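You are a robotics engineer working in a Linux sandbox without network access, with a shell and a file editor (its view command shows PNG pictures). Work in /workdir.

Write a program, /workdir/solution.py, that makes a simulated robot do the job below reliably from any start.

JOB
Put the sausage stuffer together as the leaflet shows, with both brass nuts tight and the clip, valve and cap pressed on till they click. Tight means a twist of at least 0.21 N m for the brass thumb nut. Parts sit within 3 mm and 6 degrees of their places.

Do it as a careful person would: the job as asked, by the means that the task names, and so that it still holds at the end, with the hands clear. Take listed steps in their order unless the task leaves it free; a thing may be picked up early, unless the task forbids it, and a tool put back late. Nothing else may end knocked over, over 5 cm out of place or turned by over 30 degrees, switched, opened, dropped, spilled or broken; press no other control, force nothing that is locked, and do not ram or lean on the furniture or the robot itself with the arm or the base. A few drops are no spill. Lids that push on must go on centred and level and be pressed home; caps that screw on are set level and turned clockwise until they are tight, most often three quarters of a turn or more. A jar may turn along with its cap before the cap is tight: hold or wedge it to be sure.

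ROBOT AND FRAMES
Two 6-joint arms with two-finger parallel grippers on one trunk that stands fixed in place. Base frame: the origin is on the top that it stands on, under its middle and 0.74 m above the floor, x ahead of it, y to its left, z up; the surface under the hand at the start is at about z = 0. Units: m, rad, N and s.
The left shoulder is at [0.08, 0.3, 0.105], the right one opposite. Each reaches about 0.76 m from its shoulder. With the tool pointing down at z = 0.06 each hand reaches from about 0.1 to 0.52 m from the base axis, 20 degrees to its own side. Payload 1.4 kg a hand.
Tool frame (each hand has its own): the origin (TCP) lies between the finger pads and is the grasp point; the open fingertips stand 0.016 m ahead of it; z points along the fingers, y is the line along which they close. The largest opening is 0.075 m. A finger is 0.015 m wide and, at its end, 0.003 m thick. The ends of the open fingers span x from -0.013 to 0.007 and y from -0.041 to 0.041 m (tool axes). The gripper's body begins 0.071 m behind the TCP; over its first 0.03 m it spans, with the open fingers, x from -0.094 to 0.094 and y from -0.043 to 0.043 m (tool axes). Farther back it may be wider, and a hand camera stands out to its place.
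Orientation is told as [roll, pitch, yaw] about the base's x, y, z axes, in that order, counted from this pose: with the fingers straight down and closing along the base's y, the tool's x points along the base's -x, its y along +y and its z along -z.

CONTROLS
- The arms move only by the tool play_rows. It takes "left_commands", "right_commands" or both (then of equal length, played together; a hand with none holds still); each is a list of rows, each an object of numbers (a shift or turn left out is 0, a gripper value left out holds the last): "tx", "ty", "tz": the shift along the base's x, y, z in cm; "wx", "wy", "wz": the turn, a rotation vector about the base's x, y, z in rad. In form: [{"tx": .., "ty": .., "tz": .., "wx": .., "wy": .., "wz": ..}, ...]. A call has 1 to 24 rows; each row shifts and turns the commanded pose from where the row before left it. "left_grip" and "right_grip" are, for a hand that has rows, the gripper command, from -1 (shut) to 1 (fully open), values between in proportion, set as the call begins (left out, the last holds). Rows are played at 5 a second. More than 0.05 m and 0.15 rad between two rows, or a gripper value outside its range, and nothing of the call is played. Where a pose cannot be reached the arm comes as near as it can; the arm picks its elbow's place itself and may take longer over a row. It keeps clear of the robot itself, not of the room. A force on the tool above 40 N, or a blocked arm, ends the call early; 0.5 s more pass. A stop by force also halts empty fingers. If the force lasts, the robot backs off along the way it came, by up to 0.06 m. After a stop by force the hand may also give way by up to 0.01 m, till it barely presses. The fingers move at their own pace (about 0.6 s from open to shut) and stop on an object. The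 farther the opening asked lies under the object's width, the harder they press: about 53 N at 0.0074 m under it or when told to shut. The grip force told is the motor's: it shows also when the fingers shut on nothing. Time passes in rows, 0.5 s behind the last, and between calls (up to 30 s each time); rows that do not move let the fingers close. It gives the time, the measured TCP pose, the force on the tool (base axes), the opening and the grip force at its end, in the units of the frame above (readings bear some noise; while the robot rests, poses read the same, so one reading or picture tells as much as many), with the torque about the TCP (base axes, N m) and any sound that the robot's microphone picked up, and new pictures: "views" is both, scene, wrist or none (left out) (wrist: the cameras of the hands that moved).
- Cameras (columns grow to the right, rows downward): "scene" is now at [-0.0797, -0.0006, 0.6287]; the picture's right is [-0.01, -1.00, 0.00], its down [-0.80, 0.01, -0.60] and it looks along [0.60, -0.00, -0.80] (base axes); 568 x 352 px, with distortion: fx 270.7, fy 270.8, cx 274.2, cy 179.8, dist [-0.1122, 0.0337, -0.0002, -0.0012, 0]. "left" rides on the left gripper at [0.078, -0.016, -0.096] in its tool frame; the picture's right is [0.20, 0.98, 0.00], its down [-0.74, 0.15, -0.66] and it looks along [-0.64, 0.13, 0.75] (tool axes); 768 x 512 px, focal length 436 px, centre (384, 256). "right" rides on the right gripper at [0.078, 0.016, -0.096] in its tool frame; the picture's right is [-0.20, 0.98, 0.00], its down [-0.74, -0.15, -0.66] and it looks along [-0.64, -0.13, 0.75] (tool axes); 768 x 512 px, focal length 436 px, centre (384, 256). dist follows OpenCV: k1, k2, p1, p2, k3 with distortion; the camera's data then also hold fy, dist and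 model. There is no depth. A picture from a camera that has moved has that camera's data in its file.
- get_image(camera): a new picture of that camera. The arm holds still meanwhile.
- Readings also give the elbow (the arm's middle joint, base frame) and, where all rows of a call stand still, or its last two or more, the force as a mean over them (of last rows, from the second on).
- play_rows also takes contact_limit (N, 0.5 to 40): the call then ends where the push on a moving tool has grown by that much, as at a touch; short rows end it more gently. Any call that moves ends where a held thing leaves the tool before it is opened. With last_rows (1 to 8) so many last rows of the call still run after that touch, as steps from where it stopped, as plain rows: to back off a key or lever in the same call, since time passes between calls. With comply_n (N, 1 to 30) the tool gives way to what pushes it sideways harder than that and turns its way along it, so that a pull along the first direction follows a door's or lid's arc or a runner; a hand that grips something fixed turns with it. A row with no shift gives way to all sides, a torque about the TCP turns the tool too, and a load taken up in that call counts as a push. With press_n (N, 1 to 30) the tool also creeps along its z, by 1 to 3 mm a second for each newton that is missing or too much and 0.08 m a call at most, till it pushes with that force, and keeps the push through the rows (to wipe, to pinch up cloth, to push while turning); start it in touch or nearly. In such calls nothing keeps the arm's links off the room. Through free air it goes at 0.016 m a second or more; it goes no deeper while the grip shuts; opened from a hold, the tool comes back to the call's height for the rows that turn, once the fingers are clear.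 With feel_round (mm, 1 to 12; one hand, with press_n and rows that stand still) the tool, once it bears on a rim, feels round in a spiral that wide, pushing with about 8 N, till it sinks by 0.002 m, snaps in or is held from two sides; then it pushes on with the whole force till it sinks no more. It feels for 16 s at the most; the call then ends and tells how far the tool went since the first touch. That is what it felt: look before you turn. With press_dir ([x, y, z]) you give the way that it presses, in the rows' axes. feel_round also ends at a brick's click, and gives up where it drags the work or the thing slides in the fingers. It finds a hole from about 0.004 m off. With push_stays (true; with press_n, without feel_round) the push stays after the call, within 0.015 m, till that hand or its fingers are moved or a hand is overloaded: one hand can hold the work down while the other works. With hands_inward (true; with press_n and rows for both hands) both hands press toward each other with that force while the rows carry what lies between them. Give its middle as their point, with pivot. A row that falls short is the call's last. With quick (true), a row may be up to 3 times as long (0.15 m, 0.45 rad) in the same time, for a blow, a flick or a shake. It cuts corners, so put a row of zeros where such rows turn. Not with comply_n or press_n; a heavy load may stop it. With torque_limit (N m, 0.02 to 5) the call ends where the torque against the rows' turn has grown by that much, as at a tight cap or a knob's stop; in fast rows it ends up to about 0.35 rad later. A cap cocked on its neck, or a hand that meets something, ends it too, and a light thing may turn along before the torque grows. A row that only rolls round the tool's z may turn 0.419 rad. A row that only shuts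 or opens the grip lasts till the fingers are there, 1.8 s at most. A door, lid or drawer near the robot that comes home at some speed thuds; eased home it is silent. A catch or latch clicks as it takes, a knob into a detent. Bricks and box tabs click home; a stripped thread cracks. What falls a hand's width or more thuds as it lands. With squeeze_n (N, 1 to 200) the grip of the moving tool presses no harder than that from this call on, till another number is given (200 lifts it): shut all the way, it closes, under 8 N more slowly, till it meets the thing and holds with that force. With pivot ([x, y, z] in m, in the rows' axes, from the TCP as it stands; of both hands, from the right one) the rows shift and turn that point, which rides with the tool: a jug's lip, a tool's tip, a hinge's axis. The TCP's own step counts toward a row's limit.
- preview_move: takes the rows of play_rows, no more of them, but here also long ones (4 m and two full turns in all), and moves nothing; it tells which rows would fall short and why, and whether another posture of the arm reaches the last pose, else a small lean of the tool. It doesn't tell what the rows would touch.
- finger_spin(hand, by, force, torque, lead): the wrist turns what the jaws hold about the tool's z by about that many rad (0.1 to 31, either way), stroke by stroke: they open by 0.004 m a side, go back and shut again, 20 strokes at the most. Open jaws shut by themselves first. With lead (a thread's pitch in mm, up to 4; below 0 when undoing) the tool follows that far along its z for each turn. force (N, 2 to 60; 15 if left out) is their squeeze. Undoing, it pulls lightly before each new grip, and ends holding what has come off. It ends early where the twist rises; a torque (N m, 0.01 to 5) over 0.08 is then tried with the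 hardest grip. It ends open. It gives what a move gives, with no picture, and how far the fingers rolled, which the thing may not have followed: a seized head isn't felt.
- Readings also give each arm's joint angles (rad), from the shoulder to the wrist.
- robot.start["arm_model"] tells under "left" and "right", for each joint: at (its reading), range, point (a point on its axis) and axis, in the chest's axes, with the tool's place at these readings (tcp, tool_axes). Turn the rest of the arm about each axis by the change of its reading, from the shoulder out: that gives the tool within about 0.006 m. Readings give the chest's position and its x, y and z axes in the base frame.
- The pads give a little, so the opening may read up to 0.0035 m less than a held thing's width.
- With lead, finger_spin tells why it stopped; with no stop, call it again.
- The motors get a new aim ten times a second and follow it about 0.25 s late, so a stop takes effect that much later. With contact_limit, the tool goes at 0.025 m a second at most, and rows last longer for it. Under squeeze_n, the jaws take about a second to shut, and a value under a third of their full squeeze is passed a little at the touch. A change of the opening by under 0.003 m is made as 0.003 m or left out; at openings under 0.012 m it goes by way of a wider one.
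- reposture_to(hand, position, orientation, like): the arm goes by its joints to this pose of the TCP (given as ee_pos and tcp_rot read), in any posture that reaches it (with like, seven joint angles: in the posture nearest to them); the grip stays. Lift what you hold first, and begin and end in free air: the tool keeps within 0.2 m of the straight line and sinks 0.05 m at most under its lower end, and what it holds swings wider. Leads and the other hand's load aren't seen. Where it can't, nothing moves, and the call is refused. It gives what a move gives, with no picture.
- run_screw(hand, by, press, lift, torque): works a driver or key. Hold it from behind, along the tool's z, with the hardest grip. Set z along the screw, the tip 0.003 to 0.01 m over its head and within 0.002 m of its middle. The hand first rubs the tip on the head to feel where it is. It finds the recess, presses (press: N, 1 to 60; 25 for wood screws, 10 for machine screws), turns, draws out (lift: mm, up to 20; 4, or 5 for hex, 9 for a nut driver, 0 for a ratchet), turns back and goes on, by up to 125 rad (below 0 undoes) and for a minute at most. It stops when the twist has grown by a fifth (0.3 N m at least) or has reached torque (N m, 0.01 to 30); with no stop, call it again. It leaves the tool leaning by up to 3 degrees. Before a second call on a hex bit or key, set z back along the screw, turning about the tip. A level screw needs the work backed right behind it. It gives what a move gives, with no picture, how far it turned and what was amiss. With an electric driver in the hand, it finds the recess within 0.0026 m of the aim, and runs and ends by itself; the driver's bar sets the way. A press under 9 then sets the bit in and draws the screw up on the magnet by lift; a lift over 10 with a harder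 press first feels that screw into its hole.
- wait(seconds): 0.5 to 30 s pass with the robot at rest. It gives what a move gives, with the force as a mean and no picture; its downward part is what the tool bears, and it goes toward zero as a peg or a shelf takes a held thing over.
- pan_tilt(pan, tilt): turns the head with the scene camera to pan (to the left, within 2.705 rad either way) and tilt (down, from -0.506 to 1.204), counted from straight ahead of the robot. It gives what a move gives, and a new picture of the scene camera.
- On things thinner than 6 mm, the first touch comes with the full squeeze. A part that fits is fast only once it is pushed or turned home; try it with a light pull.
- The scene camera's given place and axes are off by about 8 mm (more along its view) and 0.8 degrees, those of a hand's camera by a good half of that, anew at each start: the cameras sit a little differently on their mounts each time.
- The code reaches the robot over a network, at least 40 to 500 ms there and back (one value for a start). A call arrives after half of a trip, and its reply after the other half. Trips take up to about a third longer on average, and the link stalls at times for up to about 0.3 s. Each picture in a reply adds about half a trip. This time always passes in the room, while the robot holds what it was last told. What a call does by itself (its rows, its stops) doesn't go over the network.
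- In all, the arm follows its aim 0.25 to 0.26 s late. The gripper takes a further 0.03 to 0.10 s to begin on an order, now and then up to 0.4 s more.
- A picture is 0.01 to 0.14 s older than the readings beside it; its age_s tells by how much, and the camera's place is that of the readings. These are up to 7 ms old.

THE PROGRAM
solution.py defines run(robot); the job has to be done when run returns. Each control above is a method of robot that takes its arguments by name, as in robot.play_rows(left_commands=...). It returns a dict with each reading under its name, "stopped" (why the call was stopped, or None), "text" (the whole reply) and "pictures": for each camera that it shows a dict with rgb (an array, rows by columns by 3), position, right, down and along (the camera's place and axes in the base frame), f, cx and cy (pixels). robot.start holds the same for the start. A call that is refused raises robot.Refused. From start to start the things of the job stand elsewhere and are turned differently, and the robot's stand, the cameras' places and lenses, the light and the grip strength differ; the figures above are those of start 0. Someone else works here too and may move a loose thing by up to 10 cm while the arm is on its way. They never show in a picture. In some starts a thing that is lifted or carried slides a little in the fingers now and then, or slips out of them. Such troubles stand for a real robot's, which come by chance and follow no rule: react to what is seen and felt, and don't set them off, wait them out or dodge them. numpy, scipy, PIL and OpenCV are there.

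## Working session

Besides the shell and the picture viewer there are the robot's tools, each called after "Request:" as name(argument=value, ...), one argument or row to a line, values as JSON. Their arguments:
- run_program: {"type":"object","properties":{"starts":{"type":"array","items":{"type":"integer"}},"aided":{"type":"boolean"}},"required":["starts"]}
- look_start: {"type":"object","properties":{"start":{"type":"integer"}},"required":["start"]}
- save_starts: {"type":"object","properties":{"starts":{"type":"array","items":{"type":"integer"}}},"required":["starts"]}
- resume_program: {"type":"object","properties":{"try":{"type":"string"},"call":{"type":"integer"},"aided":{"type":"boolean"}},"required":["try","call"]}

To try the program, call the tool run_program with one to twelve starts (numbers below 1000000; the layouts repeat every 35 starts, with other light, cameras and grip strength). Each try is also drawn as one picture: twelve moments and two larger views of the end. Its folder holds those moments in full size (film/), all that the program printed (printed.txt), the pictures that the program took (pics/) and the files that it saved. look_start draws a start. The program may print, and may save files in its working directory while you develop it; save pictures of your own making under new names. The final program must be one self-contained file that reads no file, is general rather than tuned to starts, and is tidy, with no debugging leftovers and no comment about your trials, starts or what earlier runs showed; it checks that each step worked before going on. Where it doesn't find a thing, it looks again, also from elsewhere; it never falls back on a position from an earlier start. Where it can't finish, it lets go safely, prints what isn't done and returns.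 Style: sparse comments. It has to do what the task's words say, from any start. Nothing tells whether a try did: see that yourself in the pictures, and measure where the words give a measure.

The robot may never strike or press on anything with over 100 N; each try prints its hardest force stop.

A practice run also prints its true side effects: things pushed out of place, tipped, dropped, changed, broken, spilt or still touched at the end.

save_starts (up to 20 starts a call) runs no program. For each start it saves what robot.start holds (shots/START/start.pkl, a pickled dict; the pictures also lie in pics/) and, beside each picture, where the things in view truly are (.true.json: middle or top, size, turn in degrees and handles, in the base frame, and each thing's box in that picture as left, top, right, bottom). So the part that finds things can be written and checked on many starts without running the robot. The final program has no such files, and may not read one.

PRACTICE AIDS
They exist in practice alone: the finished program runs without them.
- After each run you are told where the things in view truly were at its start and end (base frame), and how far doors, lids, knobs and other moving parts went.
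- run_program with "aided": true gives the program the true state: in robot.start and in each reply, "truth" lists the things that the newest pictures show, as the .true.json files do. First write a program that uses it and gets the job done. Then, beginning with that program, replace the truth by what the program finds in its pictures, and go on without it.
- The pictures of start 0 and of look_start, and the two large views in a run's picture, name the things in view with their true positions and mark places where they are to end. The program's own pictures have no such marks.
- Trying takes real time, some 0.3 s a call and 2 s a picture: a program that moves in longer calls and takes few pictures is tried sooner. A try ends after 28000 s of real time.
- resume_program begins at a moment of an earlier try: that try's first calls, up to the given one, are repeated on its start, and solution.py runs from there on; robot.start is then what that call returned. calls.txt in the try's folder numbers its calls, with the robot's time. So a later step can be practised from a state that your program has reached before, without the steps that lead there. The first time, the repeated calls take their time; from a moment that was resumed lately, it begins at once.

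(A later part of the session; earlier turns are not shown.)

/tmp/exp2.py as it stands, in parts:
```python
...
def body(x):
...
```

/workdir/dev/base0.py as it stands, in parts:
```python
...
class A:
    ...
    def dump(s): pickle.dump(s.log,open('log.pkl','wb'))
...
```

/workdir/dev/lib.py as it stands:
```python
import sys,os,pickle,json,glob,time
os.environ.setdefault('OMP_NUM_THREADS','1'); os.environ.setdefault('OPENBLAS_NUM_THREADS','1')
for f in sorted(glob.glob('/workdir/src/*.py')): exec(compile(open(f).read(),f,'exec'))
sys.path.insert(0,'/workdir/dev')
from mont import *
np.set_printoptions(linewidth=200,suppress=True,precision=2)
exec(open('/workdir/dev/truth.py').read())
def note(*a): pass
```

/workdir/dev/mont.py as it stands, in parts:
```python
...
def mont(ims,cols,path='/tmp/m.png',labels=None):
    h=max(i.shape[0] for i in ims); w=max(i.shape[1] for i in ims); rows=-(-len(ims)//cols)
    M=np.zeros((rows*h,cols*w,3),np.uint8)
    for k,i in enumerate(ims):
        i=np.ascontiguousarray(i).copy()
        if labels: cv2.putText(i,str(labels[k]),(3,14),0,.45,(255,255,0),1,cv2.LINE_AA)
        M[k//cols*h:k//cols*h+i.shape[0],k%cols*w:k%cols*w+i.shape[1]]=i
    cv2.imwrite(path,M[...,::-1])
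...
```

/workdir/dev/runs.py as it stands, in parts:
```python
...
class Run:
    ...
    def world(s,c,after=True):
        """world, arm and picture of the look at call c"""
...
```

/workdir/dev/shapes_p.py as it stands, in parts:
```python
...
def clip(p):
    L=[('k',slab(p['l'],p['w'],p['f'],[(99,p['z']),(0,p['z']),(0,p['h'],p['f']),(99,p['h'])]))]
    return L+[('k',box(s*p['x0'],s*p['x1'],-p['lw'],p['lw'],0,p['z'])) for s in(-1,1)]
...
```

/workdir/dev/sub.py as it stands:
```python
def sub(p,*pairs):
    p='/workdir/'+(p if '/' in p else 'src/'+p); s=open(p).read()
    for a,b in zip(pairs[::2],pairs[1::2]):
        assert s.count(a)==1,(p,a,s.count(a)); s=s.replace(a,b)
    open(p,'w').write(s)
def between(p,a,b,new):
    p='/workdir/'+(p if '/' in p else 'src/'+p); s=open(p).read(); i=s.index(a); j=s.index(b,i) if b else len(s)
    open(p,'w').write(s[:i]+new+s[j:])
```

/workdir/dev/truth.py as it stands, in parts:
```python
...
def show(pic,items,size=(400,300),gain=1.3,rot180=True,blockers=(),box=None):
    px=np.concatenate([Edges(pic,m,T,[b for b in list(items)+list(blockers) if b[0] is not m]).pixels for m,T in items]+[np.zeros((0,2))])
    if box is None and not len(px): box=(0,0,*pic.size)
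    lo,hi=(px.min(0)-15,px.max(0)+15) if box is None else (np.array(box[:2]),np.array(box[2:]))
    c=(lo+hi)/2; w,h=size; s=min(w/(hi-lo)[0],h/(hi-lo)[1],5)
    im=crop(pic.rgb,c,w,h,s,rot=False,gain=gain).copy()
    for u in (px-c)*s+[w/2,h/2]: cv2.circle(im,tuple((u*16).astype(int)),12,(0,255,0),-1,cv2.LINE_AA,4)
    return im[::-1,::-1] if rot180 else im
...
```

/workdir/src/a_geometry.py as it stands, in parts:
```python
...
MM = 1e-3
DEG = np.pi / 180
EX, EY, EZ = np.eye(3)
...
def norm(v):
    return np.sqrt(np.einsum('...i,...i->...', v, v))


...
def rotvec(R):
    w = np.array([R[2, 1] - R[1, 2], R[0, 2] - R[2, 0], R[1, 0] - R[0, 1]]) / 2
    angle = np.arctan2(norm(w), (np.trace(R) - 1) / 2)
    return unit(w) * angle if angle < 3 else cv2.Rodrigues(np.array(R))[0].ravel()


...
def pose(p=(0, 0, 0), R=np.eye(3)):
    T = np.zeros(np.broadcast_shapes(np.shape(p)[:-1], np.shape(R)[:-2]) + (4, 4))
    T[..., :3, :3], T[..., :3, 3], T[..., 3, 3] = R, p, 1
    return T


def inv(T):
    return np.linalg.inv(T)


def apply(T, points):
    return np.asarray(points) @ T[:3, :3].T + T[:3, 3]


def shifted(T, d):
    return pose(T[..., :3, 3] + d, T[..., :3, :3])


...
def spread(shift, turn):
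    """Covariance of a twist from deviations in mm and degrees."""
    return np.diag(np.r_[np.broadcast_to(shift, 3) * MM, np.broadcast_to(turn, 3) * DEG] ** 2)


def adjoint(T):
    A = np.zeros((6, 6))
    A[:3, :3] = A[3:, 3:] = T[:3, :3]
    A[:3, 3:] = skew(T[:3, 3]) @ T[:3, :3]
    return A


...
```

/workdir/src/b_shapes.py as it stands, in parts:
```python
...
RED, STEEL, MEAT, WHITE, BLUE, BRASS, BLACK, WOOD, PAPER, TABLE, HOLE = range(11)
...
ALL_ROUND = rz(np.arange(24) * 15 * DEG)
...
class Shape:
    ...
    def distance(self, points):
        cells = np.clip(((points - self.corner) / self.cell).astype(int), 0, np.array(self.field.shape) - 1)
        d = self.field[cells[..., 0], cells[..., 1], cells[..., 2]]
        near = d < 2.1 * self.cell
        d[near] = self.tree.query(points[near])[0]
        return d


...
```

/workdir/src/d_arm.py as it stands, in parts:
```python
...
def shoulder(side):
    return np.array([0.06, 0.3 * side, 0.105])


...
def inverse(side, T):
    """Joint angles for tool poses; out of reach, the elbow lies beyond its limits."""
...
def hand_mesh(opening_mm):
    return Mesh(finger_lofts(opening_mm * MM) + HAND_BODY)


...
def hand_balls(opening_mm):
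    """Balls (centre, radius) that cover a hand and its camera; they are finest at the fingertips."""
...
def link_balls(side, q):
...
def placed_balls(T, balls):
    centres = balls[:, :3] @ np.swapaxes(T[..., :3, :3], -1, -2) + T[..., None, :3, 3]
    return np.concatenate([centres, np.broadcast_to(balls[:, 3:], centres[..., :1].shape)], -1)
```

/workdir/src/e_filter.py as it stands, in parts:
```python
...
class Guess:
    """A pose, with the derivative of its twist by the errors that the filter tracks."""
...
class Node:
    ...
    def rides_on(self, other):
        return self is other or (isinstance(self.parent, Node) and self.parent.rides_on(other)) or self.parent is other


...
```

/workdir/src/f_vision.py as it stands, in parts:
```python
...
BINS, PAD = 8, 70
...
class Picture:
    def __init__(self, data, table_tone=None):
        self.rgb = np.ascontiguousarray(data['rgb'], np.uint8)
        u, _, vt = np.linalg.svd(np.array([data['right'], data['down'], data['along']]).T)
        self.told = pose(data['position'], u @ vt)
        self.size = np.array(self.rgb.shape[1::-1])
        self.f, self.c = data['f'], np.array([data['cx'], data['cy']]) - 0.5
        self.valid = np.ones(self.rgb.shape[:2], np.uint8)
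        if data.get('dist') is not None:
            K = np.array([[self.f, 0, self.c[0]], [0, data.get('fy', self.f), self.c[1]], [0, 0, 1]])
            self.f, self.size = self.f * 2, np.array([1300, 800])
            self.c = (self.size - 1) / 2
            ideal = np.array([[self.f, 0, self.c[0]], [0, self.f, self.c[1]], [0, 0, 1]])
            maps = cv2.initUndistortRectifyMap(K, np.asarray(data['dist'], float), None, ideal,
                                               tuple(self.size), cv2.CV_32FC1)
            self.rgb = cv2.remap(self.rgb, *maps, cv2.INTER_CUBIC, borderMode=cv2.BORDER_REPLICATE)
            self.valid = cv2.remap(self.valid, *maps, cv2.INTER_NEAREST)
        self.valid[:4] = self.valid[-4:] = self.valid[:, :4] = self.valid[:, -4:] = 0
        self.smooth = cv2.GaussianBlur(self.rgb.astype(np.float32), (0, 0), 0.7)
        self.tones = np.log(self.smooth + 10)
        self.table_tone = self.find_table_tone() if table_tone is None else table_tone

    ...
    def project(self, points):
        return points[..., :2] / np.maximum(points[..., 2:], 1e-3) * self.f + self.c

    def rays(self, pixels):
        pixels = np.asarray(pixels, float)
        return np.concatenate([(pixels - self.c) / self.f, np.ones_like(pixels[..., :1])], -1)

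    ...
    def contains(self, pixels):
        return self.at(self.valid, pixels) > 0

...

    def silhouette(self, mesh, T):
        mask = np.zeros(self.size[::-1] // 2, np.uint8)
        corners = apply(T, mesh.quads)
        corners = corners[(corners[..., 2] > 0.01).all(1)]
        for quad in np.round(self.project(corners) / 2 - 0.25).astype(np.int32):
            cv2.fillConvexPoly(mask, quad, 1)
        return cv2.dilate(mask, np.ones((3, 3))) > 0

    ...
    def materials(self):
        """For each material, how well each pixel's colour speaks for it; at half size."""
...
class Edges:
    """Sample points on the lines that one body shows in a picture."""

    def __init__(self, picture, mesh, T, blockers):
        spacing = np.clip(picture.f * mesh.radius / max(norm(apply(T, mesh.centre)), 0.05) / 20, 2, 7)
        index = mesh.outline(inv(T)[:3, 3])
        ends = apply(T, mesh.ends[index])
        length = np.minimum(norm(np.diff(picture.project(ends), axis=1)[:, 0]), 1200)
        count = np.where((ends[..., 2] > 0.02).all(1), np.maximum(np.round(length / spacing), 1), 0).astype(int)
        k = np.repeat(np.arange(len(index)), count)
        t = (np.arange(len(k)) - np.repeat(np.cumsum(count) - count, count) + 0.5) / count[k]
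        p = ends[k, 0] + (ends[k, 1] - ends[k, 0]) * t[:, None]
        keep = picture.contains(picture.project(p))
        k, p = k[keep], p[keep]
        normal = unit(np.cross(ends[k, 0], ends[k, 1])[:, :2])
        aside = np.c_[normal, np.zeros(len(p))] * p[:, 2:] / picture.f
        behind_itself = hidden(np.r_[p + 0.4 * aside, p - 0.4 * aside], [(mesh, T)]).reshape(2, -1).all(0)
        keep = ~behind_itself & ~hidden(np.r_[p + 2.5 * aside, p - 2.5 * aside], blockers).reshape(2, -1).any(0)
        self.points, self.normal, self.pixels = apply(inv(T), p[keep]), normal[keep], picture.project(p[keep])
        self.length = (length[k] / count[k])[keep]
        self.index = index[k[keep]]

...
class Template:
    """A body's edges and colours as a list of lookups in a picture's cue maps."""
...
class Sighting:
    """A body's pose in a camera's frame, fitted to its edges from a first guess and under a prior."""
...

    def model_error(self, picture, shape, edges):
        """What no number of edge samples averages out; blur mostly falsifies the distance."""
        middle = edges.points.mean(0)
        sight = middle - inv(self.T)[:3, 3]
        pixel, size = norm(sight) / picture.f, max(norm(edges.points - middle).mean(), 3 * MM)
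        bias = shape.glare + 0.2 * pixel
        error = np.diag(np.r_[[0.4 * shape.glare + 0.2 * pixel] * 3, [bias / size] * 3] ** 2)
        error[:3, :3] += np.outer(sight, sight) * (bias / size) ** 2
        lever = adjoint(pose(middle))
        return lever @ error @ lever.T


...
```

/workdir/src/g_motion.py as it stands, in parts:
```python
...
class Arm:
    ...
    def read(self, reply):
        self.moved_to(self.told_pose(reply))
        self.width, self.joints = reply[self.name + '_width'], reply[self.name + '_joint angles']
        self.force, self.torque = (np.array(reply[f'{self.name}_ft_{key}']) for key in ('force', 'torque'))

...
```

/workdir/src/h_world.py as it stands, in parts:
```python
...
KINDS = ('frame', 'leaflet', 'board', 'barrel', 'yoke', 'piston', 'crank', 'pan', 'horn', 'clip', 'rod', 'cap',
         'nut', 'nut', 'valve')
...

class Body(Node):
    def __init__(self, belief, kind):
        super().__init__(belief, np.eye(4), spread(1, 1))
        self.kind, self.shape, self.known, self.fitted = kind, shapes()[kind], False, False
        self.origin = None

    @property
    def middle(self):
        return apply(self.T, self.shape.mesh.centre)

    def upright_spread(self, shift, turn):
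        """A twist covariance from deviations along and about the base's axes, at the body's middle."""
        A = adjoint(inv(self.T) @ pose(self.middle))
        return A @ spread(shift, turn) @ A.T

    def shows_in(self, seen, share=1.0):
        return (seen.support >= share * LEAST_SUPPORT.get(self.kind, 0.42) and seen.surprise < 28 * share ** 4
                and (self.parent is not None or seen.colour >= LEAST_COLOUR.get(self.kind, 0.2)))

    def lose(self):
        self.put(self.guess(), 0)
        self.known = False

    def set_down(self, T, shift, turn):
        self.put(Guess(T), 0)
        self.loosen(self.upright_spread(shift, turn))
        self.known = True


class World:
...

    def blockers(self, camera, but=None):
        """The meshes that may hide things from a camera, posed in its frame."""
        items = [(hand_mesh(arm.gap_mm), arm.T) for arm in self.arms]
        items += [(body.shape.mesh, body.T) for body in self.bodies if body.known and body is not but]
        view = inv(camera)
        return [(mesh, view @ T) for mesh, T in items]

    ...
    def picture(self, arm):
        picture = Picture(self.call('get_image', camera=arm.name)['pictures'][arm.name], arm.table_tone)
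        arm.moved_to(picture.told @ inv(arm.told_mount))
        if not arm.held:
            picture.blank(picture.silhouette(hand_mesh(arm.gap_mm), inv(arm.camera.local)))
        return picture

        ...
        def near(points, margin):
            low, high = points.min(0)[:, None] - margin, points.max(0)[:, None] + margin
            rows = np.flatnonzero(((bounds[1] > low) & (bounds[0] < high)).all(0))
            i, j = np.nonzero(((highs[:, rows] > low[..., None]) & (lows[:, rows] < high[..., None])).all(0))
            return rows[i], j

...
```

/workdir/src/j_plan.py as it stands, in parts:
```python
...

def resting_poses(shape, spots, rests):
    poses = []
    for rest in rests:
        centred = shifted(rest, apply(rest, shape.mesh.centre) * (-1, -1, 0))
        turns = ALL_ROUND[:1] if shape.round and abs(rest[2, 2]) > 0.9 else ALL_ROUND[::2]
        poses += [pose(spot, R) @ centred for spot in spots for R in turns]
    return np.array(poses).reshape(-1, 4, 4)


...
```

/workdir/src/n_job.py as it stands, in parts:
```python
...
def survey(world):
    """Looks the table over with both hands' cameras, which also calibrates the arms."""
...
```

```bash
cd /workdir && cat > src/i_find.py <<'EOF'


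# ---------------------------------------------------------------- finding things

KEY_MATERIAL = dict(frame=RED, yoke=RED, leaflet=PAPER, board=WOOD, barrel=MEAT, piston=WHITE, horn=WHITE, pan=STEEL,
                    rod=STEEL, crank=BLACK, clip=BLACK, cap=BLACK, nut=BRASS, valve=BLUE)
HOLDERS = dict(rod=(-0.105, 0, 0.0105), valve=(-0.055, 0, 0.017))
PALE = (STEEL, WHITE, PAPER)
Candidate = collections.namedtuple('Candidate', 'T shift turn seen')


def grown(mask, pixels):
    return ndimage.distance_transform_edt(~mask) <= pixels if mask.any() else mask


class Finder:
    """Looks for bodies in one picture, wherever and however they may lie."""

    def __init__(self, world, picture, camera):
        self.world, self.picture, self.camera = world, picture, camera
        self.view, self.eye = inv(camera.T), camera.T[:3, 3]
        self.robot = picture.valid[::2, ::2] == 0
        for arm in world.arms:
            self.robot |= grown(picture.silhouette(hand_mesh(arm.gap_mm), self.view @ arm.T), 2)
            balls = np.r_[link_balls(arm.side, arm.angles), [(*(shoulder(arm.side) - (0, 0, z)), 0.055) for z in (0, 0.06)]]
            if camera is not arm.camera:
                balls = np.r_[balls, placed_balls(arm.T, hand_balls(arm.gap_mm)[-6:])]
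            self.robot |= picture.discs(apply(self.view, balls[:, :3]), balls[:, 3])
        self.outlines = {}

    def outline(self, body, colours=None):
        if (body, colours) not in self.outlines:
            self.outlines[body, colours] = self.picture.silhouette(body.shape.mesh, self.view @ body.T, colours)
        return self.outlines[body, colours]

    def explained(self):
        return np.any([self.robot] + [self.outline(body) for body in self.world.bodies if body.known], 0)

    def on_plane(self, pixel, height):
        ray = self.picture.rays(pixel) @ self.view[:3, :3]
        return self.eye + ray * (height - self.eye[2]) / min(ray[2], -0.05)

    def blobs(self, body):
        """Middles and radii, in pixels, of the unexplained patches that have a body's colour and about its size."""
        key, shape = KEY_MATERIAL[body.kind], body.shape
        mask = (self.picture.materials[key] > 0.4) & ~self.robot
        for other in self.world.bodies:
            if other.known and (other.fitted or KINDS.index(other.kind) <= KINDS.index(body.kind)):
                mask &= ~grown(self.outline(other, PALE if key in PALE else (key,)), 1.5)
        mask = cv2.morphologyEx(mask.astype(np.uint8), cv2.MORPH_CLOSE, np.ones((3, 3)))
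        _, _, stats, middles = cv2.connectedComponentsWithStats(mask)
        area, found = shape.mesh.area[shape.mesh.colours == key].sum() / 4, []
        for pixels, middle in zip(4 * stats[1:, cv2.CC_STAT_AREA], 2 * middles[1:] + 0.5):
            spot = self.on_plane(middle, shape.mesh.centre[2])
            scale = self.picture.f / norm(spot - self.eye)
            if (0.1 < pixels / scale ** 2 / area < 4 and scale * shape.mesh.radius > 11 * self.picture.coarseness
                    and 0.04 < spot[0] < 0.8 and abs(spot[1]) < (1 if body.kind == 'leaflet' else 0.75)):
                found.append((abs(np.log(pixels / scale ** 2 / area)), middle, np.sqrt(pixels / np.pi)))
        return [blob[1:] for blob in sorted(found, key=lambda blob: blob[0])[:5]]

    def ground(self, body, spot):
        """The height of what may lie under a small part, and how sure its level and its tilt are."""
        for base in (self.world['board'], self.world['frame']):
            if base.known and body.shape.sites and body.shape.mesh.radius < 0.05:
                if base.shape.distance(apply(inv(base.T), [(*spot[:2], 0.01)]))[0] < 0.012:
                    return 0.006, 5, 10
        return 0, 0.4, 0.4

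    def blockers(self, body, T):
        riders = [other for other in self.world.bodies if other.known and other.parent and other.rides_on(body)]
        return (self.world.blockers(self.camera.T, body, *riders)
                + [(rider.shape.mesh, self.view @ T @ inv(body.T) @ rider.T) for rider in riders])

    def slide(self, body, T, reach):
        """The best match of a pose that is moved over the table by some pixels, and that pose."""
        template = Template(self.picture, body.shape, self.view @ T, self.blockers(body, T))
        if not template.usable:
            return 0, T
        scores = template.scores(self.picture, self.view @ T, reach)
        middle = apply(T, template.points.mean(0))
        shift = 2 * (np.array(np.unravel_index(scores.argmax(), scores.shape)[::-1]) - reach)
        return scores.max(), shifted(T, self.on_plane(self.picture.project(apply(self.view, middle)) + shift, middle[2]) - middle)

    def fit(self, body, T, level, tilt):
        shift, turn = (6, 6, level), (tilt, tilt, 8)
        guess = self.camera.guess().inverse() @ Guess(T)
        covariance = self.world.belief.covariance(guess) + upright_spread(T, body.shape, shift, turn)
        return Candidate(T, shift, turn, Sighting(self.picture, body.shape, guess.T, covariance, self.blockers(body, T), guess.T, 10))

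    def candidates(self, body, pixel, radius):
        """Fits of the ways to lie that match a patch of colour about as well as the best one."""
        shape = body.shape
        height, level, tilt = self.ground(body, self.on_plane(pixel, 0.012))
        key = shape.patches[0][shape.patches[2] == KEY_MATERIAL[body.kind]].mean(0)
        matches = []
        for T in shifted(resting_poses(shape, np.zeros((1, 3)), shape.rests, 1), height * EZ):
            if body.kind != 'leaflet' or T[:3, 1] @ EX > 0.7:
                T = shifted(T, self.on_plane(pixel, apply(T, key)[2]) - apply(T, key))
                matches.append(self.slide(body, T, int(min(0.4 * radius + 4, PAD - 5))))
        matches.sort(key=lambda match: -match[0])
        return [self.fit(body, self.slide(body, T, 4)[1], level, tilt) for score, T in matches
                if score > max(matches[0][0] - 0.1, 0.35)]

    def surroundings(self, body, seen):
        """How much of a fit is in view, and how much of what lies round it is bare table or known."""
        inside, explained = self.picture.silhouette(body.shape.mesh, seen.T), self.explained()
        band = grown(inside, 2 + 3 * self.picture.coarseness) & ~grown(inside, 1)
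        whole = Edges(self.picture, body.shape.mesh, seen.T, [], anywhere=True).length.sum()
        return seen.length / whole, np.maximum(self.picture.materials[TABLE], explained)[band].mean()

    def identify(self, body):
        groups = [self.candidates(body, *blob) for blob in self.blobs(body)]
        if body.kind in HOLDERS and self.world['board'].known:
            groups.append([self.fit(body, self.world['board'].T @ pose(HOLDERS[body.kind]), 0.5, 2)])
        accepted = []
        for group in groups:
            group = sorted((c for c in group if c.seen.length), key=lambda c: -c.seen.evidence)
            if group:
                shown, apart = self.surroundings(body, group[0].seen)
                note('candidate', body, group, shown, apart, self)
                if body.shows_in(group[0].seen, 1.15) and shown > 0.6 and apart > 0.5:
                    accepted.append(group)
        return max(accepted, key=lambda group: group[0].seen.merit, default=None)
EOF
cat > /tmp/e2.py <<'EOF'
exec(open('/workdir/dev/sub.py').read())
sub('f_vision.py','''    def silhouette(self, mesh, T):
        mask = np.zeros(self.size[::-1] // 2, np.uint8)
        corners = apply(T, mesh.quads)
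''','''    def discs(self, centres, radii):
        mask, ahead = np.zeros(self.size[::-1] // 2, np.uint8), centres[:, 2] > radii
        for centre, radius in zip(centres[ahead], radii[ahead]):
            size = self.f * radius * norm(centre) / centre[2] ** 2
            cv2.circle(mask, np.round(self.project(centre) / 2).astype(int).tolist(), int(size / 2) + 1, 1, -1)
        return mask > 0

    def silhouette(self, mesh, T, colours=None):
        mask = np.zeros(self.size[::-1] // 2, np.uint8)
        corners = apply(T, mesh.quads if colours is None else mesh.quads[np.isin(mesh.colours, colours)])
''',"        self.valid = np.ones(self.rgb.shape[:2], np.uint8)\n","        self.valid, self.coarseness = np.ones(self.rgb.shape[:2], np.uint8), 1\n",
"self.f, self.size = self.f * 2, np.array([1300, 800])","self.f, self.size, self.coarseness = self.f * 2, np.array([1300, 800]), 2",
"def __init__(self, picture, mesh, T, blockers):\n        spacing","def __init__(self, picture, mesh, T, blockers, anywhere=False):\n        spacing",
"keep = picture.contains(picture.project(p))\n        k, p","keep = picture.contains(picture.project(p)) | anywhere\n        k, p",
'''    def model_error(self''','''    @property
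    def evidence(self):
        return self.length * (self.support + 0.2 * self.colour - 0.3) - 0.5 * self.surprise

    def model_error(self''')
sub('h_world.py','''        """A twist covariance from deviations along and about the base's axes, at the body's middle."""
        A = adjoint(inv(self.T) @ pose(self.middle))
        return A @ spread(shift, turn) @ A.T
''','''        return upright_spread(self.T, self.shape, shift, turn)
''','class Body(Node):','''def upright_spread(T, shape, shift, turn):
    """A twist covariance from deviations along and about the base's axes, at a body's middle."""
    A = adjoint(inv(T) @ pose(apply(T, shape.mesh.centre)))
    return A @ spread(shift, turn) @ A.T


class Body(Node):''','def blockers(self, camera, but=None):','def blockers(self, camera, *but):','body.known and body is not but]','body.known and body not in but]')
sub('j_plan.py','def resting_poses(shape, spots, rests):','def resting_poses(shape, spots, rests, stride=2):','else ALL_ROUND[::2]','else ALL_ROUND[::stride]')
EOF
python3 /tmp/e2.py
cat > dev/det.py <<'EOF'
"""Every kind searched for in every survey picture of some runs, with the other bodies as they were known after the survey."""
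exec(open('/workdir/dev/runs.py').read())
def judge(w,b,T):
    best=(9,0,0)
    for o in w.truth:
        if o[0]!=b.kind: continue
        d=norm(apply(T,b.shape.mesh.centre)-apply(o[1],b.shape.mesh.centre))
        if b.shape.round: a=np.arccos(np.clip(T[:3,2]@o[1][:3,2],-1,1))
        else: a=min(norm(rotvec((inv(o[1]@A)@T)[:3,:3])) for A in b.shape.alike)
        best=min(best,(d,a,0))
    return best[0]/MM,best[1]/DEG
rows=[]
def note(*a):
    if a[0]!='candidate': return
    _,b,group,shown,apart,f=a; C=f.camera.T; s=group[0].seen
    js=[judge(f.world,b,C@c.seen.T) for c in group]
    right=[c.seen.evidence for c,j in zip(group,js) if j[0]<8 and j[1]<15]; wrong=[c.seen.evidence for c,j in zip(group,js) if not(j[0]<8 and j[1]<15)]
    rows.append((cur,b.kind,js[0][0],js[0][1],s.support,s.colour,s.length,s.surprise,shown,apart,max(right,default=np.nan),max(wrong,default=np.nan),len(group)))
for n in sys.argv[1:]:
    R=Run(n); cs=sorted(R.looks)[:12]; wl=R.world(cs[-1])[0]; truth=[(b.kind,b.T) for b in wl.bodies if b.known]
    for c in cs:
        w,arm,pic=R.world(c); w.truth=truth; cur=(n,c); t0=time.time()
        for b in w.bodies: b.known=False
        f=Finder(w,pic,arm.camera)
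        for b,o in zip(w.bodies,wl.bodies):
            if b.kind not in('frame','leaflet','board'): f.identify(b)
            if o.known: b.local,b.known=o.T,True
        print(n,c,'%.1fs'%(time.time()-t0),end='; ',flush=True)
pickle.dump(rows,open('/tmp/det_%s.pkl'%sys.argv[1],'wb'))
EOF
cat > dev/detshow.py <<'EOF'
import pickle,glob,sys,numpy as np
rows=[r for f in glob.glob('/tmp/det_*.pkl') for r in pickle.load(open(f,'rb'))]
for k in dict.fromkeys(r[1] for r in rows):
    if sys.argv[1:] and k not in sys.argv[1:]: continue
    R=[r for r in rows if r[1]==k]; T=[r for r in R if r[2]<12 and r[8]>.6]; F=[r for r in R if r[2]>=12 and r[8]>.6]
    q=lambda v:'/'.join('%.2f'%x for x in np.percentile(v,[0,20,50])) if len(v) else '-'
    print(k,len(T),'sup',q([r[4] for r in T]),'col',q([r[5] for r in T]),'apart',q([r[9] for r in T]),'wrong way:',[(r[0][0][-2:],r[0][1],int(r[3]),'%.0f'%(r[11]-r[10])) for r in T if r[3]>15], 'margins',sorted(int(r[10]-r[11]) for r in T if r[3]<=15 and r[11]==r[11]))
    for r in sorted(F,key=lambda r:-r[4]-r[9])[:3]: print('     false',r[0],'d %.0f sup %.2f col %.2f len %d shown %.2f apart %.2f'%(r[2],r[4],r[5],r[6],r[8],r[9]))
EOF
(python3 dev/det.py 019_start12 019_start3 018_start0 > /tmp/a.txt 2>&1 & python3 dev/det.py 019_start5 019_start9 018_start1 > /tmp/b.txt 2>&1; wait); tail -c 600 /tmp/a.txt /tmp/b.txt; python3 dev/detshow.py
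```

```text
==> /tmp/a.txt <==
_start12 44 18.3s; 019_start12 48 12.1s; 019_start12 52 5.1s; 019_start3 8 12.3s; 019_start3 11 7.9s; 019_start3 15 4.1s; 019_start3 18 8.1s; 019_start3 22 16.9s; 019_start3 25 15.2s; 019_start3 31 7.6s; 019_start3 34 12.7s; 019_start3 37 13.8s; 019_start3 41 12.8s; 019_start3 45 4.2s; 019_start3 48 11.1s; Traceback (most recent call last):
  File "/workdir/dev/det.py", line 20, in <module>
    R=Run(n); cs=sorted(R.looks)[:12]; wl=R.world(cs[-1])[0]; truth=[(b.kind,b.T) for b in wl.bodies if b.known]
                                                  ~~^^^^
IndexError: list index out of range

==> /tmp/b.txt <==
s; 019_start5 40 11.9s; 019_start5 44 6.8s; 019_start5 47 8.9s; 019_start9 8 21.3s; 019_start9 12 9.2s; 019_start9 15 5.8s; 019_start9 19 6.6s; 019_start9 23 7.5s; 019_start9 27 17.0s; 019_start9 32 8.9s; 019_start9 35 3.9s; 019_start9 38 12.8s; 019_start9 41 15.2s; 019_start9 44 4.3s; 019_start9 48 12.5s; Traceback (most recent call last):
  File "/workdir/dev/det.py", line 20, in <module>
    R=Run(n); cs=sorted(R.looks)[:12]; wl=R.world(cs[-1])[0]; truth=[(b.kind,b.T) for b in wl.bodies if b.known]
                                                  ~~^^^^
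IndexError: list index out of range
```

```bash
cd /workdir && ls runs/01[67]*/looks.pkl; (python3 dev/det.py 019_start12 019_start3 > /tmp/a.txt 2>&1 & python3 dev/det.py 019_start5 019_start9  > /tmp/b.txt 2>&1; wait); python3 dev/detshow.py
```

```text
runs/016_start11/looks.pkl
runs/016_start12/looks.pkl
runs/016_start5/looks.pkl
runs/016_start9/looks.pkl
runs/017_start12/looks.pkl
runs/017_start3/looks.pkl
runs/017_start5/looks.pkl
runs/017_start9/looks.pkl
barrel 6 sup 0.50/0.51/0.56 col 0.09/0.32/0.39 apart 0.77/0.90/0.97 wrong way: [] margins [2, 14, 34, 68, 79, 266]
     false ('019_start3', 41) d 263 sup 0.48 col 0.19 len 458 shown 0.62 apart 0.99
     false ('019_start5', 40) d 247 sup 0.49 col 0.52 len 749 shown 0.74 apart 0.97
     false ('019_start3', 41) d 340 sup 0.44 col 0.43 len 794 shown 0.80 apart 1.00
yoke 7 sup 0.47/0.76/0.82 col 0.57/0.67/0.71 apart 0.84/0.92/0.97 wrong way: [] margins [163, 227, 252, 686]
     false ('019_start9', 8) d 31 sup 0.76 col 0.69 len 634 shown 1.00 apart 0.98
     false ('019_start3', 8) d 148 sup 0.33 col 0.81 len 1482 shown 0.97 apart 0.94
     false ('019_start5', 7) d 224 sup 0.19 col 0.79 len 796 shown 0.80 apart 0.92
piston 11 sup 0.62/0.67/0.75 col 0.84/0.86/0.88 apart 0.82/0.97/0.98 wrong way: [('12', 20, 113, '3'), ('t3', 18, 52, '119'), ('t5', 30, 155, '1'), ('t5', 47, 85, '1'), ('t9', 12, 175, '5'), ('t9', 48, 18, '2')] margins [2, 3, 6, 6, 8]
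     false ('019_start5', 7) d 23 sup 0.81 col 0.96 len 1080 shown 0.79 apart 1.00
     false ('019_start12', 12) d 563 sup 0.43 col 0.07 len 379 shown 0.63 apart 1.00
     false ('019_start3', 41) d 482 sup 0.41 col 0.08 len 434 shown 0.86 apart 1.00
crank 9 sup 0.52/0.58/0.63 col 0.36/0.47/0.61 apart 0.77/0.80/0.96 wrong way: [] margins [32, 160, 267, 294]
     false ('019_start12', 8) d 428 sup 0.53 col 0.58 len 359 shown 0.66 apart 0.92
     false ('019_start9', 27) d 228 sup 0.46 col 0.23 len 188 shown 0.79 apart 0.98
     false ('019_start3', 34) d 235 sup 0.37 col 0.43 len 402 shown 0.87 apart 0.97
pan 3 sup 0.52/0.53/0.53 col 0.68/0.72/0.77 apart 0.93/0.94/0.97 wrong way: [] margins [103]
     false ('019_start3', 41) d 289 sup 0.53 col 0.17 len 234 shown 0.69 apart 0.99
     false ('019_start9', 48) d 213 sup 0.47 col 0.51 len 236 shown 0.73 apart 0.99
     false ('019_start12', 34) d 594 sup 0.51 col 0.64 len 257 shown 0.65 apart 0.93
horn 11 sup 0.49/0.72/0.79 col 0.57/0.67/0.84 apart 0.79/0.95/0.97 wrong way: [] margins [28, 92, 165, 220]
     false ('019_start3', 41) d 438 sup 0.46 col 0.35 len 221 shown 0.76 apart 1.00
     false ('019_start5', 7) d 356 sup 0.42 col 0.90 len 231 shown 0.72 apart 0.98
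     false ('019_start3', 8) d 359 sup 0.41 col 0.90 len 247 shown 0.70 apart 0.99
clip 7 sup 0.61/0.65/0.74 col 0.35/0.36/0.39 apart 0.80/0.88/0.96 wrong way: [('t9', 48, 179, '3')] margins [6, 17, 21, 49, 53, 71]
     false ('019_start12', 12) d 682 sup 0.59 col 0.22 len 97 shown 0.82 apart 0.99
     false ('019_start3', 48) d 361 sup 0.60 col 0.09 len 230 shown 0.94 apart 0.96
     false ('019_start3', 48) d 192 sup 0.54 col 0.16 len 95 shown 0.72 apart 1.00
rod 18 sup 0.29/0.48/0.68 col 0.01/0.49/0.59 apart 0.75/0.88/0.99 wrong way: [] margins []
     false ('019_start5', 34) d 119 sup 0.67 col 0.71 len 133 shown 0.68 apart 0.93
     false ('019_start5', 40) d 135 sup 0.55 col 0.84 len 108 shown 0.70 apart 0.99
     false ('019_start12', 28) d 386 sup 0.53 col 0.61 len 99 shown 0.75 apart 0.98
cap 13 sup 0.55/0.66/0.69 col 0.49/0.52/0.56 apart 0.95/0.98/0.98 wrong way: [('12', 41, 89, '30'), ('t3', 11, 89, '17'), ('t3', 22, 90, '15'), ('t3', 34, 89, '3'), ('t3', 41, 89, '2'), ('t5', 20, 90, '12'), ('t5', 23, 89, '15'), ('t5', 44, 89, '1'), ('t5', 47, 89, '7'), ('t9', 38, 179, '16'), ('t9', 44, 89, '20')] margins [1, 7]
     false ('019_start3', 8) d 42 sup 0.70 col 0.59 len 105 shown 0.67 apart 0.99
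     false ('019_start5', 34) d 147 sup 0.67 col 0.08 len 106 shown 1.11 apart 0.99
     false ('019_start9', 8) d 19 sup 0.68 col 0.56 len 107 shown 1.00 apart 0.92Traceback (most recent call last):
  File "/workdir/dev/detshow.py", line 7, in <module>
    print(k,len(T),'sup',q([r[4] for r in T]),'col',q([r[5] for r in T]),'apart',q([r[9] for r in T]),'wrong way:',[(r[0][0][-2:],r[0][1],int(r[3]),'%.0f'%(r[11]-r[10])) for r in T if r[3]>15], 'margins',sorted(int(r[10]-r[11]) for r in T if r[3]<=15 and r[11]==r[11]))
                                                                                                                                                                                                            ~~~~~~^^^^^^^^^^^^^^^^^^^^^^^^^^^^^^^^^^^^^^^^^^^^^^^^^^^^^^^^^^
  File "/workdir/dev/detshow.py", line 7, in <genexpr>
    print(k,len(T),'sup',q([r[4] for r in T]),'col',q([r[5] for r in T]),'apart',q([r[9] for r in T]),'wrong way:',[(r[0][0][-2:],r[0][1],int(r[3]),'%.0f'%(r[11]-r[10])) for r in T if r[3]>15], 'margins',sorted(int(r[10]-r[11]) for r in T if r[3]<=15 and r[11]==r[11]))
                                                                                                                                                                                                                   ~~~^^^^^^^^^^^^^
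ValueError: cannot convert float NaN to integer
```

```bash
cd /workdir && cat > /tmp/e3.py <<'EOF'
exec(open('/workdir/dev/sub.py').read())
sub('i_find.py','''PALE = (STEEL, WHITE, PAPER)
''','''MISTAKABLE = {RED: (RED, MEAT), MEAT: (RED, MEAT, STEEL), WHITE: (WHITE, STEEL), STEEL: (WHITE, STEEL, MEAT),
              WOOD: (WOOD, BRASS), BRASS: (BRASS,), BLUE: (BLUE,), BLACK: (BLACK, HOLE), PAPER: (WHITE,)}
''',"PALE if key in PALE else (key,)","(PAPER, *MISTAKABLE[key])")
sub('dev/det.py',"len(group)))","len(group),show(f.picture,[(b.shape.mesh,s.T)],(160,160),rot180=False)))")
EOF
python3 /tmp/e3.py
cat > dev/detshow.py <<'EOF'
import pickle,glob,sys,numpy as np
sys.path.insert(0,'/workdir/dev'); from mont import *
rows=[r for f in glob.glob('/tmp/det_*.pkl') for r in pickle.load(open(f,'rb'))]; ims=[];lab=[]
for k in dict.fromkeys(r[1] for r in rows):
    if sys.argv[1:] and k not in sys.argv[1:]: continue
    R=[r for r in rows if r[1]==k]; near=lambda r:r[2]<(35 if r[0][1]<10 else 12); T=[r for r in R if near(r) and r[8]>.6]; F=[r for r in R if not near(r) and r[8]>.6]
    q=lambda v:'/'.join('%.2f'%x for x in np.percentile(v,[0,20,50])) if len(v) else '-'
    print(k,len(T),'sup',q([r[4] for r in T]),'col',q([r[5] for r in T]),'apart',q([r[9] for r in T]),'wrong:',['%.0f'%(r[11]-r[10]) for r in T if r[3]>15], 'right',sorted(int(r[10]-r[11]) for r in T if r[3]<=15 and r[11]==r[11] and r[10]==r[10]))
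    for r in sorted(F,key=lambda r:-r[4]-r[9]-r[5])[:4]:
        print('     false',len(ims),r[0],'sup %.2f col %.2f len %d shown %.2f apart %.2f'%(r[4],r[5],r[6],r[8],r[9])); lab.append('%d F %s'%(len(ims),k)); ims.append(r[-1])
    for r in sorted(T,key=lambda r:r[4]+r[5])[:1]+[r for r in T if r[3]>15][:1]: lab.append('T %s %.2f %d'%(k,r[4],r[3])); ims.append(r[-1])
mont(ims,12,labels=lab)
EOF
(python3 dev/det.py 019_start12 019_start3 > /tmp/a.txt 2>&1 & python3 dev/det.py 019_start5 019_start9  > /tmp/b.txt 2>&1; wait); python3 dev/detshow.py
```

```text
barrel 13 sup 0.27/0.45/0.57 col 0.10/0.33/0.39 apart 0.77/0.89/0.95 wrong: [] right [-3, 15, 15, 23, 31, 33, 59, 64, 83, 138, 214, 242, 266]
yoke 8 sup 0.47/0.75/0.80 col 0.57/0.67/0.70 apart 0.84/0.92/0.97 wrong: [] right [163, 227, 252, 686]
     false 1 ('019_start3', 8) sup 0.33 col 0.81 len 1482 shown 0.97 apart 0.94
     false 2 ('019_start5', 7) sup 0.19 col 0.79 len 796 shown 0.80 apart 0.92
piston 12 sup 0.62/0.68/0.76 col 0.84/0.86/0.89 apart 0.82/0.97/0.98 wrong: ['3', '119', '1', '1', '5', '2'] right [2, 3, 6, 6, 8]
     false 4 ('019_start12', 8) sup 0.25 col 0.74 len 496 shown 0.64 apart 0.91
     false 5 ('019_start5', 7) sup 0.29 col 0.64 len 554 shown 0.73 apart 0.92
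     false 6 ('019_start5', 20) sup 0.28 col 0.56 len 721 shown 1.00 apart 0.97
     false 7 ('019_start12', 48) sup 0.28 col 0.56 len 541 shown 1.00 apart 0.97
pan 3 sup 0.52/0.53/0.53 col 0.68/0.72/0.77 apart 0.93/0.94/0.97 wrong: [] right [103]
     false 10 ('019_start12', 8) sup 0.45 col 0.95 len 312 shown 0.60 apart 0.92
     false 11 ('019_start5', 7) sup 0.37 col 0.87 len 439 shown 0.82 apart 0.97
     false 12 ('019_start12', 20) sup 0.41 col 0.98 len 281 shown 0.75 apart 0.75
     false 13 ('019_start3', 25) sup 0.41 col 0.71 len 172 shown 0.61 apart 0.99
horn 11 sup 0.49/0.72/0.79 col 0.57/0.67/0.84 apart 0.79/0.95/0.97 wrong: [] right [28, 92, 165, 220]
     false 15 ('019_start5', 7) sup 0.42 col 0.90 len 231 shown 0.72 apart 0.98
     false 16 ('019_start3', 8) sup 0.41 col 0.90 len 247 shown 0.70 apart 0.99
     false 17 ('019_start12', 8) sup 0.39 col 0.88 len 299 shown 0.76 apart 0.95
     false 18 ('019_start3', 8) sup 0.38 col 0.92 len 332 shown 1.00 apart 0.87
rod 18 sup 0.29/0.48/0.68 col 0.01/0.49/0.59 apart 0.75/0.88/0.99 wrong: [] right []
     false 20 ('019_start9', 19) sup 0.55 col 0.95 len 96 shown 0.61 apart 0.94
     false 21 ('019_start5', 7) sup 0.44 col 1.00 len 267 shown 0.99 apart 0.99
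     false 22 ('019_start3', 8) sup 0.54 col 0.96 len 306 shown 0.99 apart 0.89
     false 23 ('019_start12', 8) sup 0.46 col 0.96 len 297 shown 0.92 apart 0.96
crank 9 sup 0.52/0.58/0.63 col 0.36/0.47/0.61 apart 0.77/0.80/0.96 wrong: [] right [32, 160, 267, 294]
     false 25 ('019_start9', 8) sup 0.31 col 0.84 len 277 shown 1.00 apart 0.92
     false 26 ('019_start3', 48) sup 0.38 col 0.46 len 272 shown 0.99 apart 0.94
     false 27 ('019_start3', 34) sup 0.37 col 0.43 len 402 shown 0.87 apart 0.97
     false 28 ('019_start9', 48) sup 0.30 col 0.51 len 256 shown 1.00 apart 0.96
clip 7 sup 0.61/0.65/0.74 col 0.35/0.36/0.39 apart 0.80/0.88/0.96 wrong: ['3'] right [6, 17, 21, 49, 53, 71]
     false 30 ('019_start9', 8) sup 0.35 col 0.89 len 167 shown 1.00 apart 0.91
     false 31 ('019_start3', 34) sup 0.43 col 0.43 len 121 shown 0.73 apart 0.97
     false 32 ('019_start12', 12) sup 0.59 col 0.22 len 97 shown 0.82 apart 0.99
     false 33 ('019_start12', 41) sup 0.60 col 0.41 len 212 shown 1.00 apart 0.76
cap 14 sup 0.55/0.67/0.69 col 0.49/0.52/0.57 apart 0.89/0.97/0.98 wrong: ['30', '17', '15', '3', '2', '12', '15', '1', '7', 'nan', '16', '20'] right [1, 7]
     false 36 ('019_start12', 48) sup 0.48 col 0.87 len 88 shown 1.00 apart 0.94
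     false 37 ('019_start3', 8) sup 0.70 col 0.59 len 105 shown 0.67 apart 0.99
     false 38 ('019_start9', 38) sup 0.71 col 0.53 len 120 shown 1.00 apart 0.63
     false 39 ('019_start12', 41) sup 0.51 col 0.47 len 86 shown 1.00 apart 0.77
nut 31 sup 0.55/0.67/0.72 col 0.82/0.86/0.88 apart 0.88/0.98/1.00 wrong: ['1', '12'] right [2, 2, 3, 7, 7, 7, 8, 8, 8, 9, 9, 11, 15, 15, 16, 16, 18, 18, 26, 38, 38, 40, 40, 44, 44, 53]
     false 42 ('019_start3', 37) sup 0.53 col 0.91 len 591 shown 0.95 apart 1.00
     false 43 ('019_start3', 37) sup 0.53 col 0.91 len 591 shown 0.95 apart 1.00
     false 44 ('019_start3', 41) sup 0.40 col 0.51 len 137 shown 0.67 apart 1.00
     false 45 ('019_start3', 41) sup 0.40 col 0.51 len 137 shown 0.67 apart 1.00
valve 7 sup 0.61/0.65/0.67 col 0.77/0.84/0.85 apart 0.87/0.97/0.99 wrong: ['27', '24', 'nan', '3'] right [21]
     false 48 ('019_start9', 38) sup 0.59 col 0.00 len 79 shown 1.00 apart 1.00
     false 49 ('019_start3', 45) sup 0.52 col 0.00 len 53 shown 0.91 apart 1.00
     false 50 ('019_start5', 7) sup 0.42 col 0.00 len 59 shown 0.90 apart 1.00
     false 51 ('019_start5', 34) sup 0.35 col 0.00 len 73 shown 0.90 apart 1.00
```

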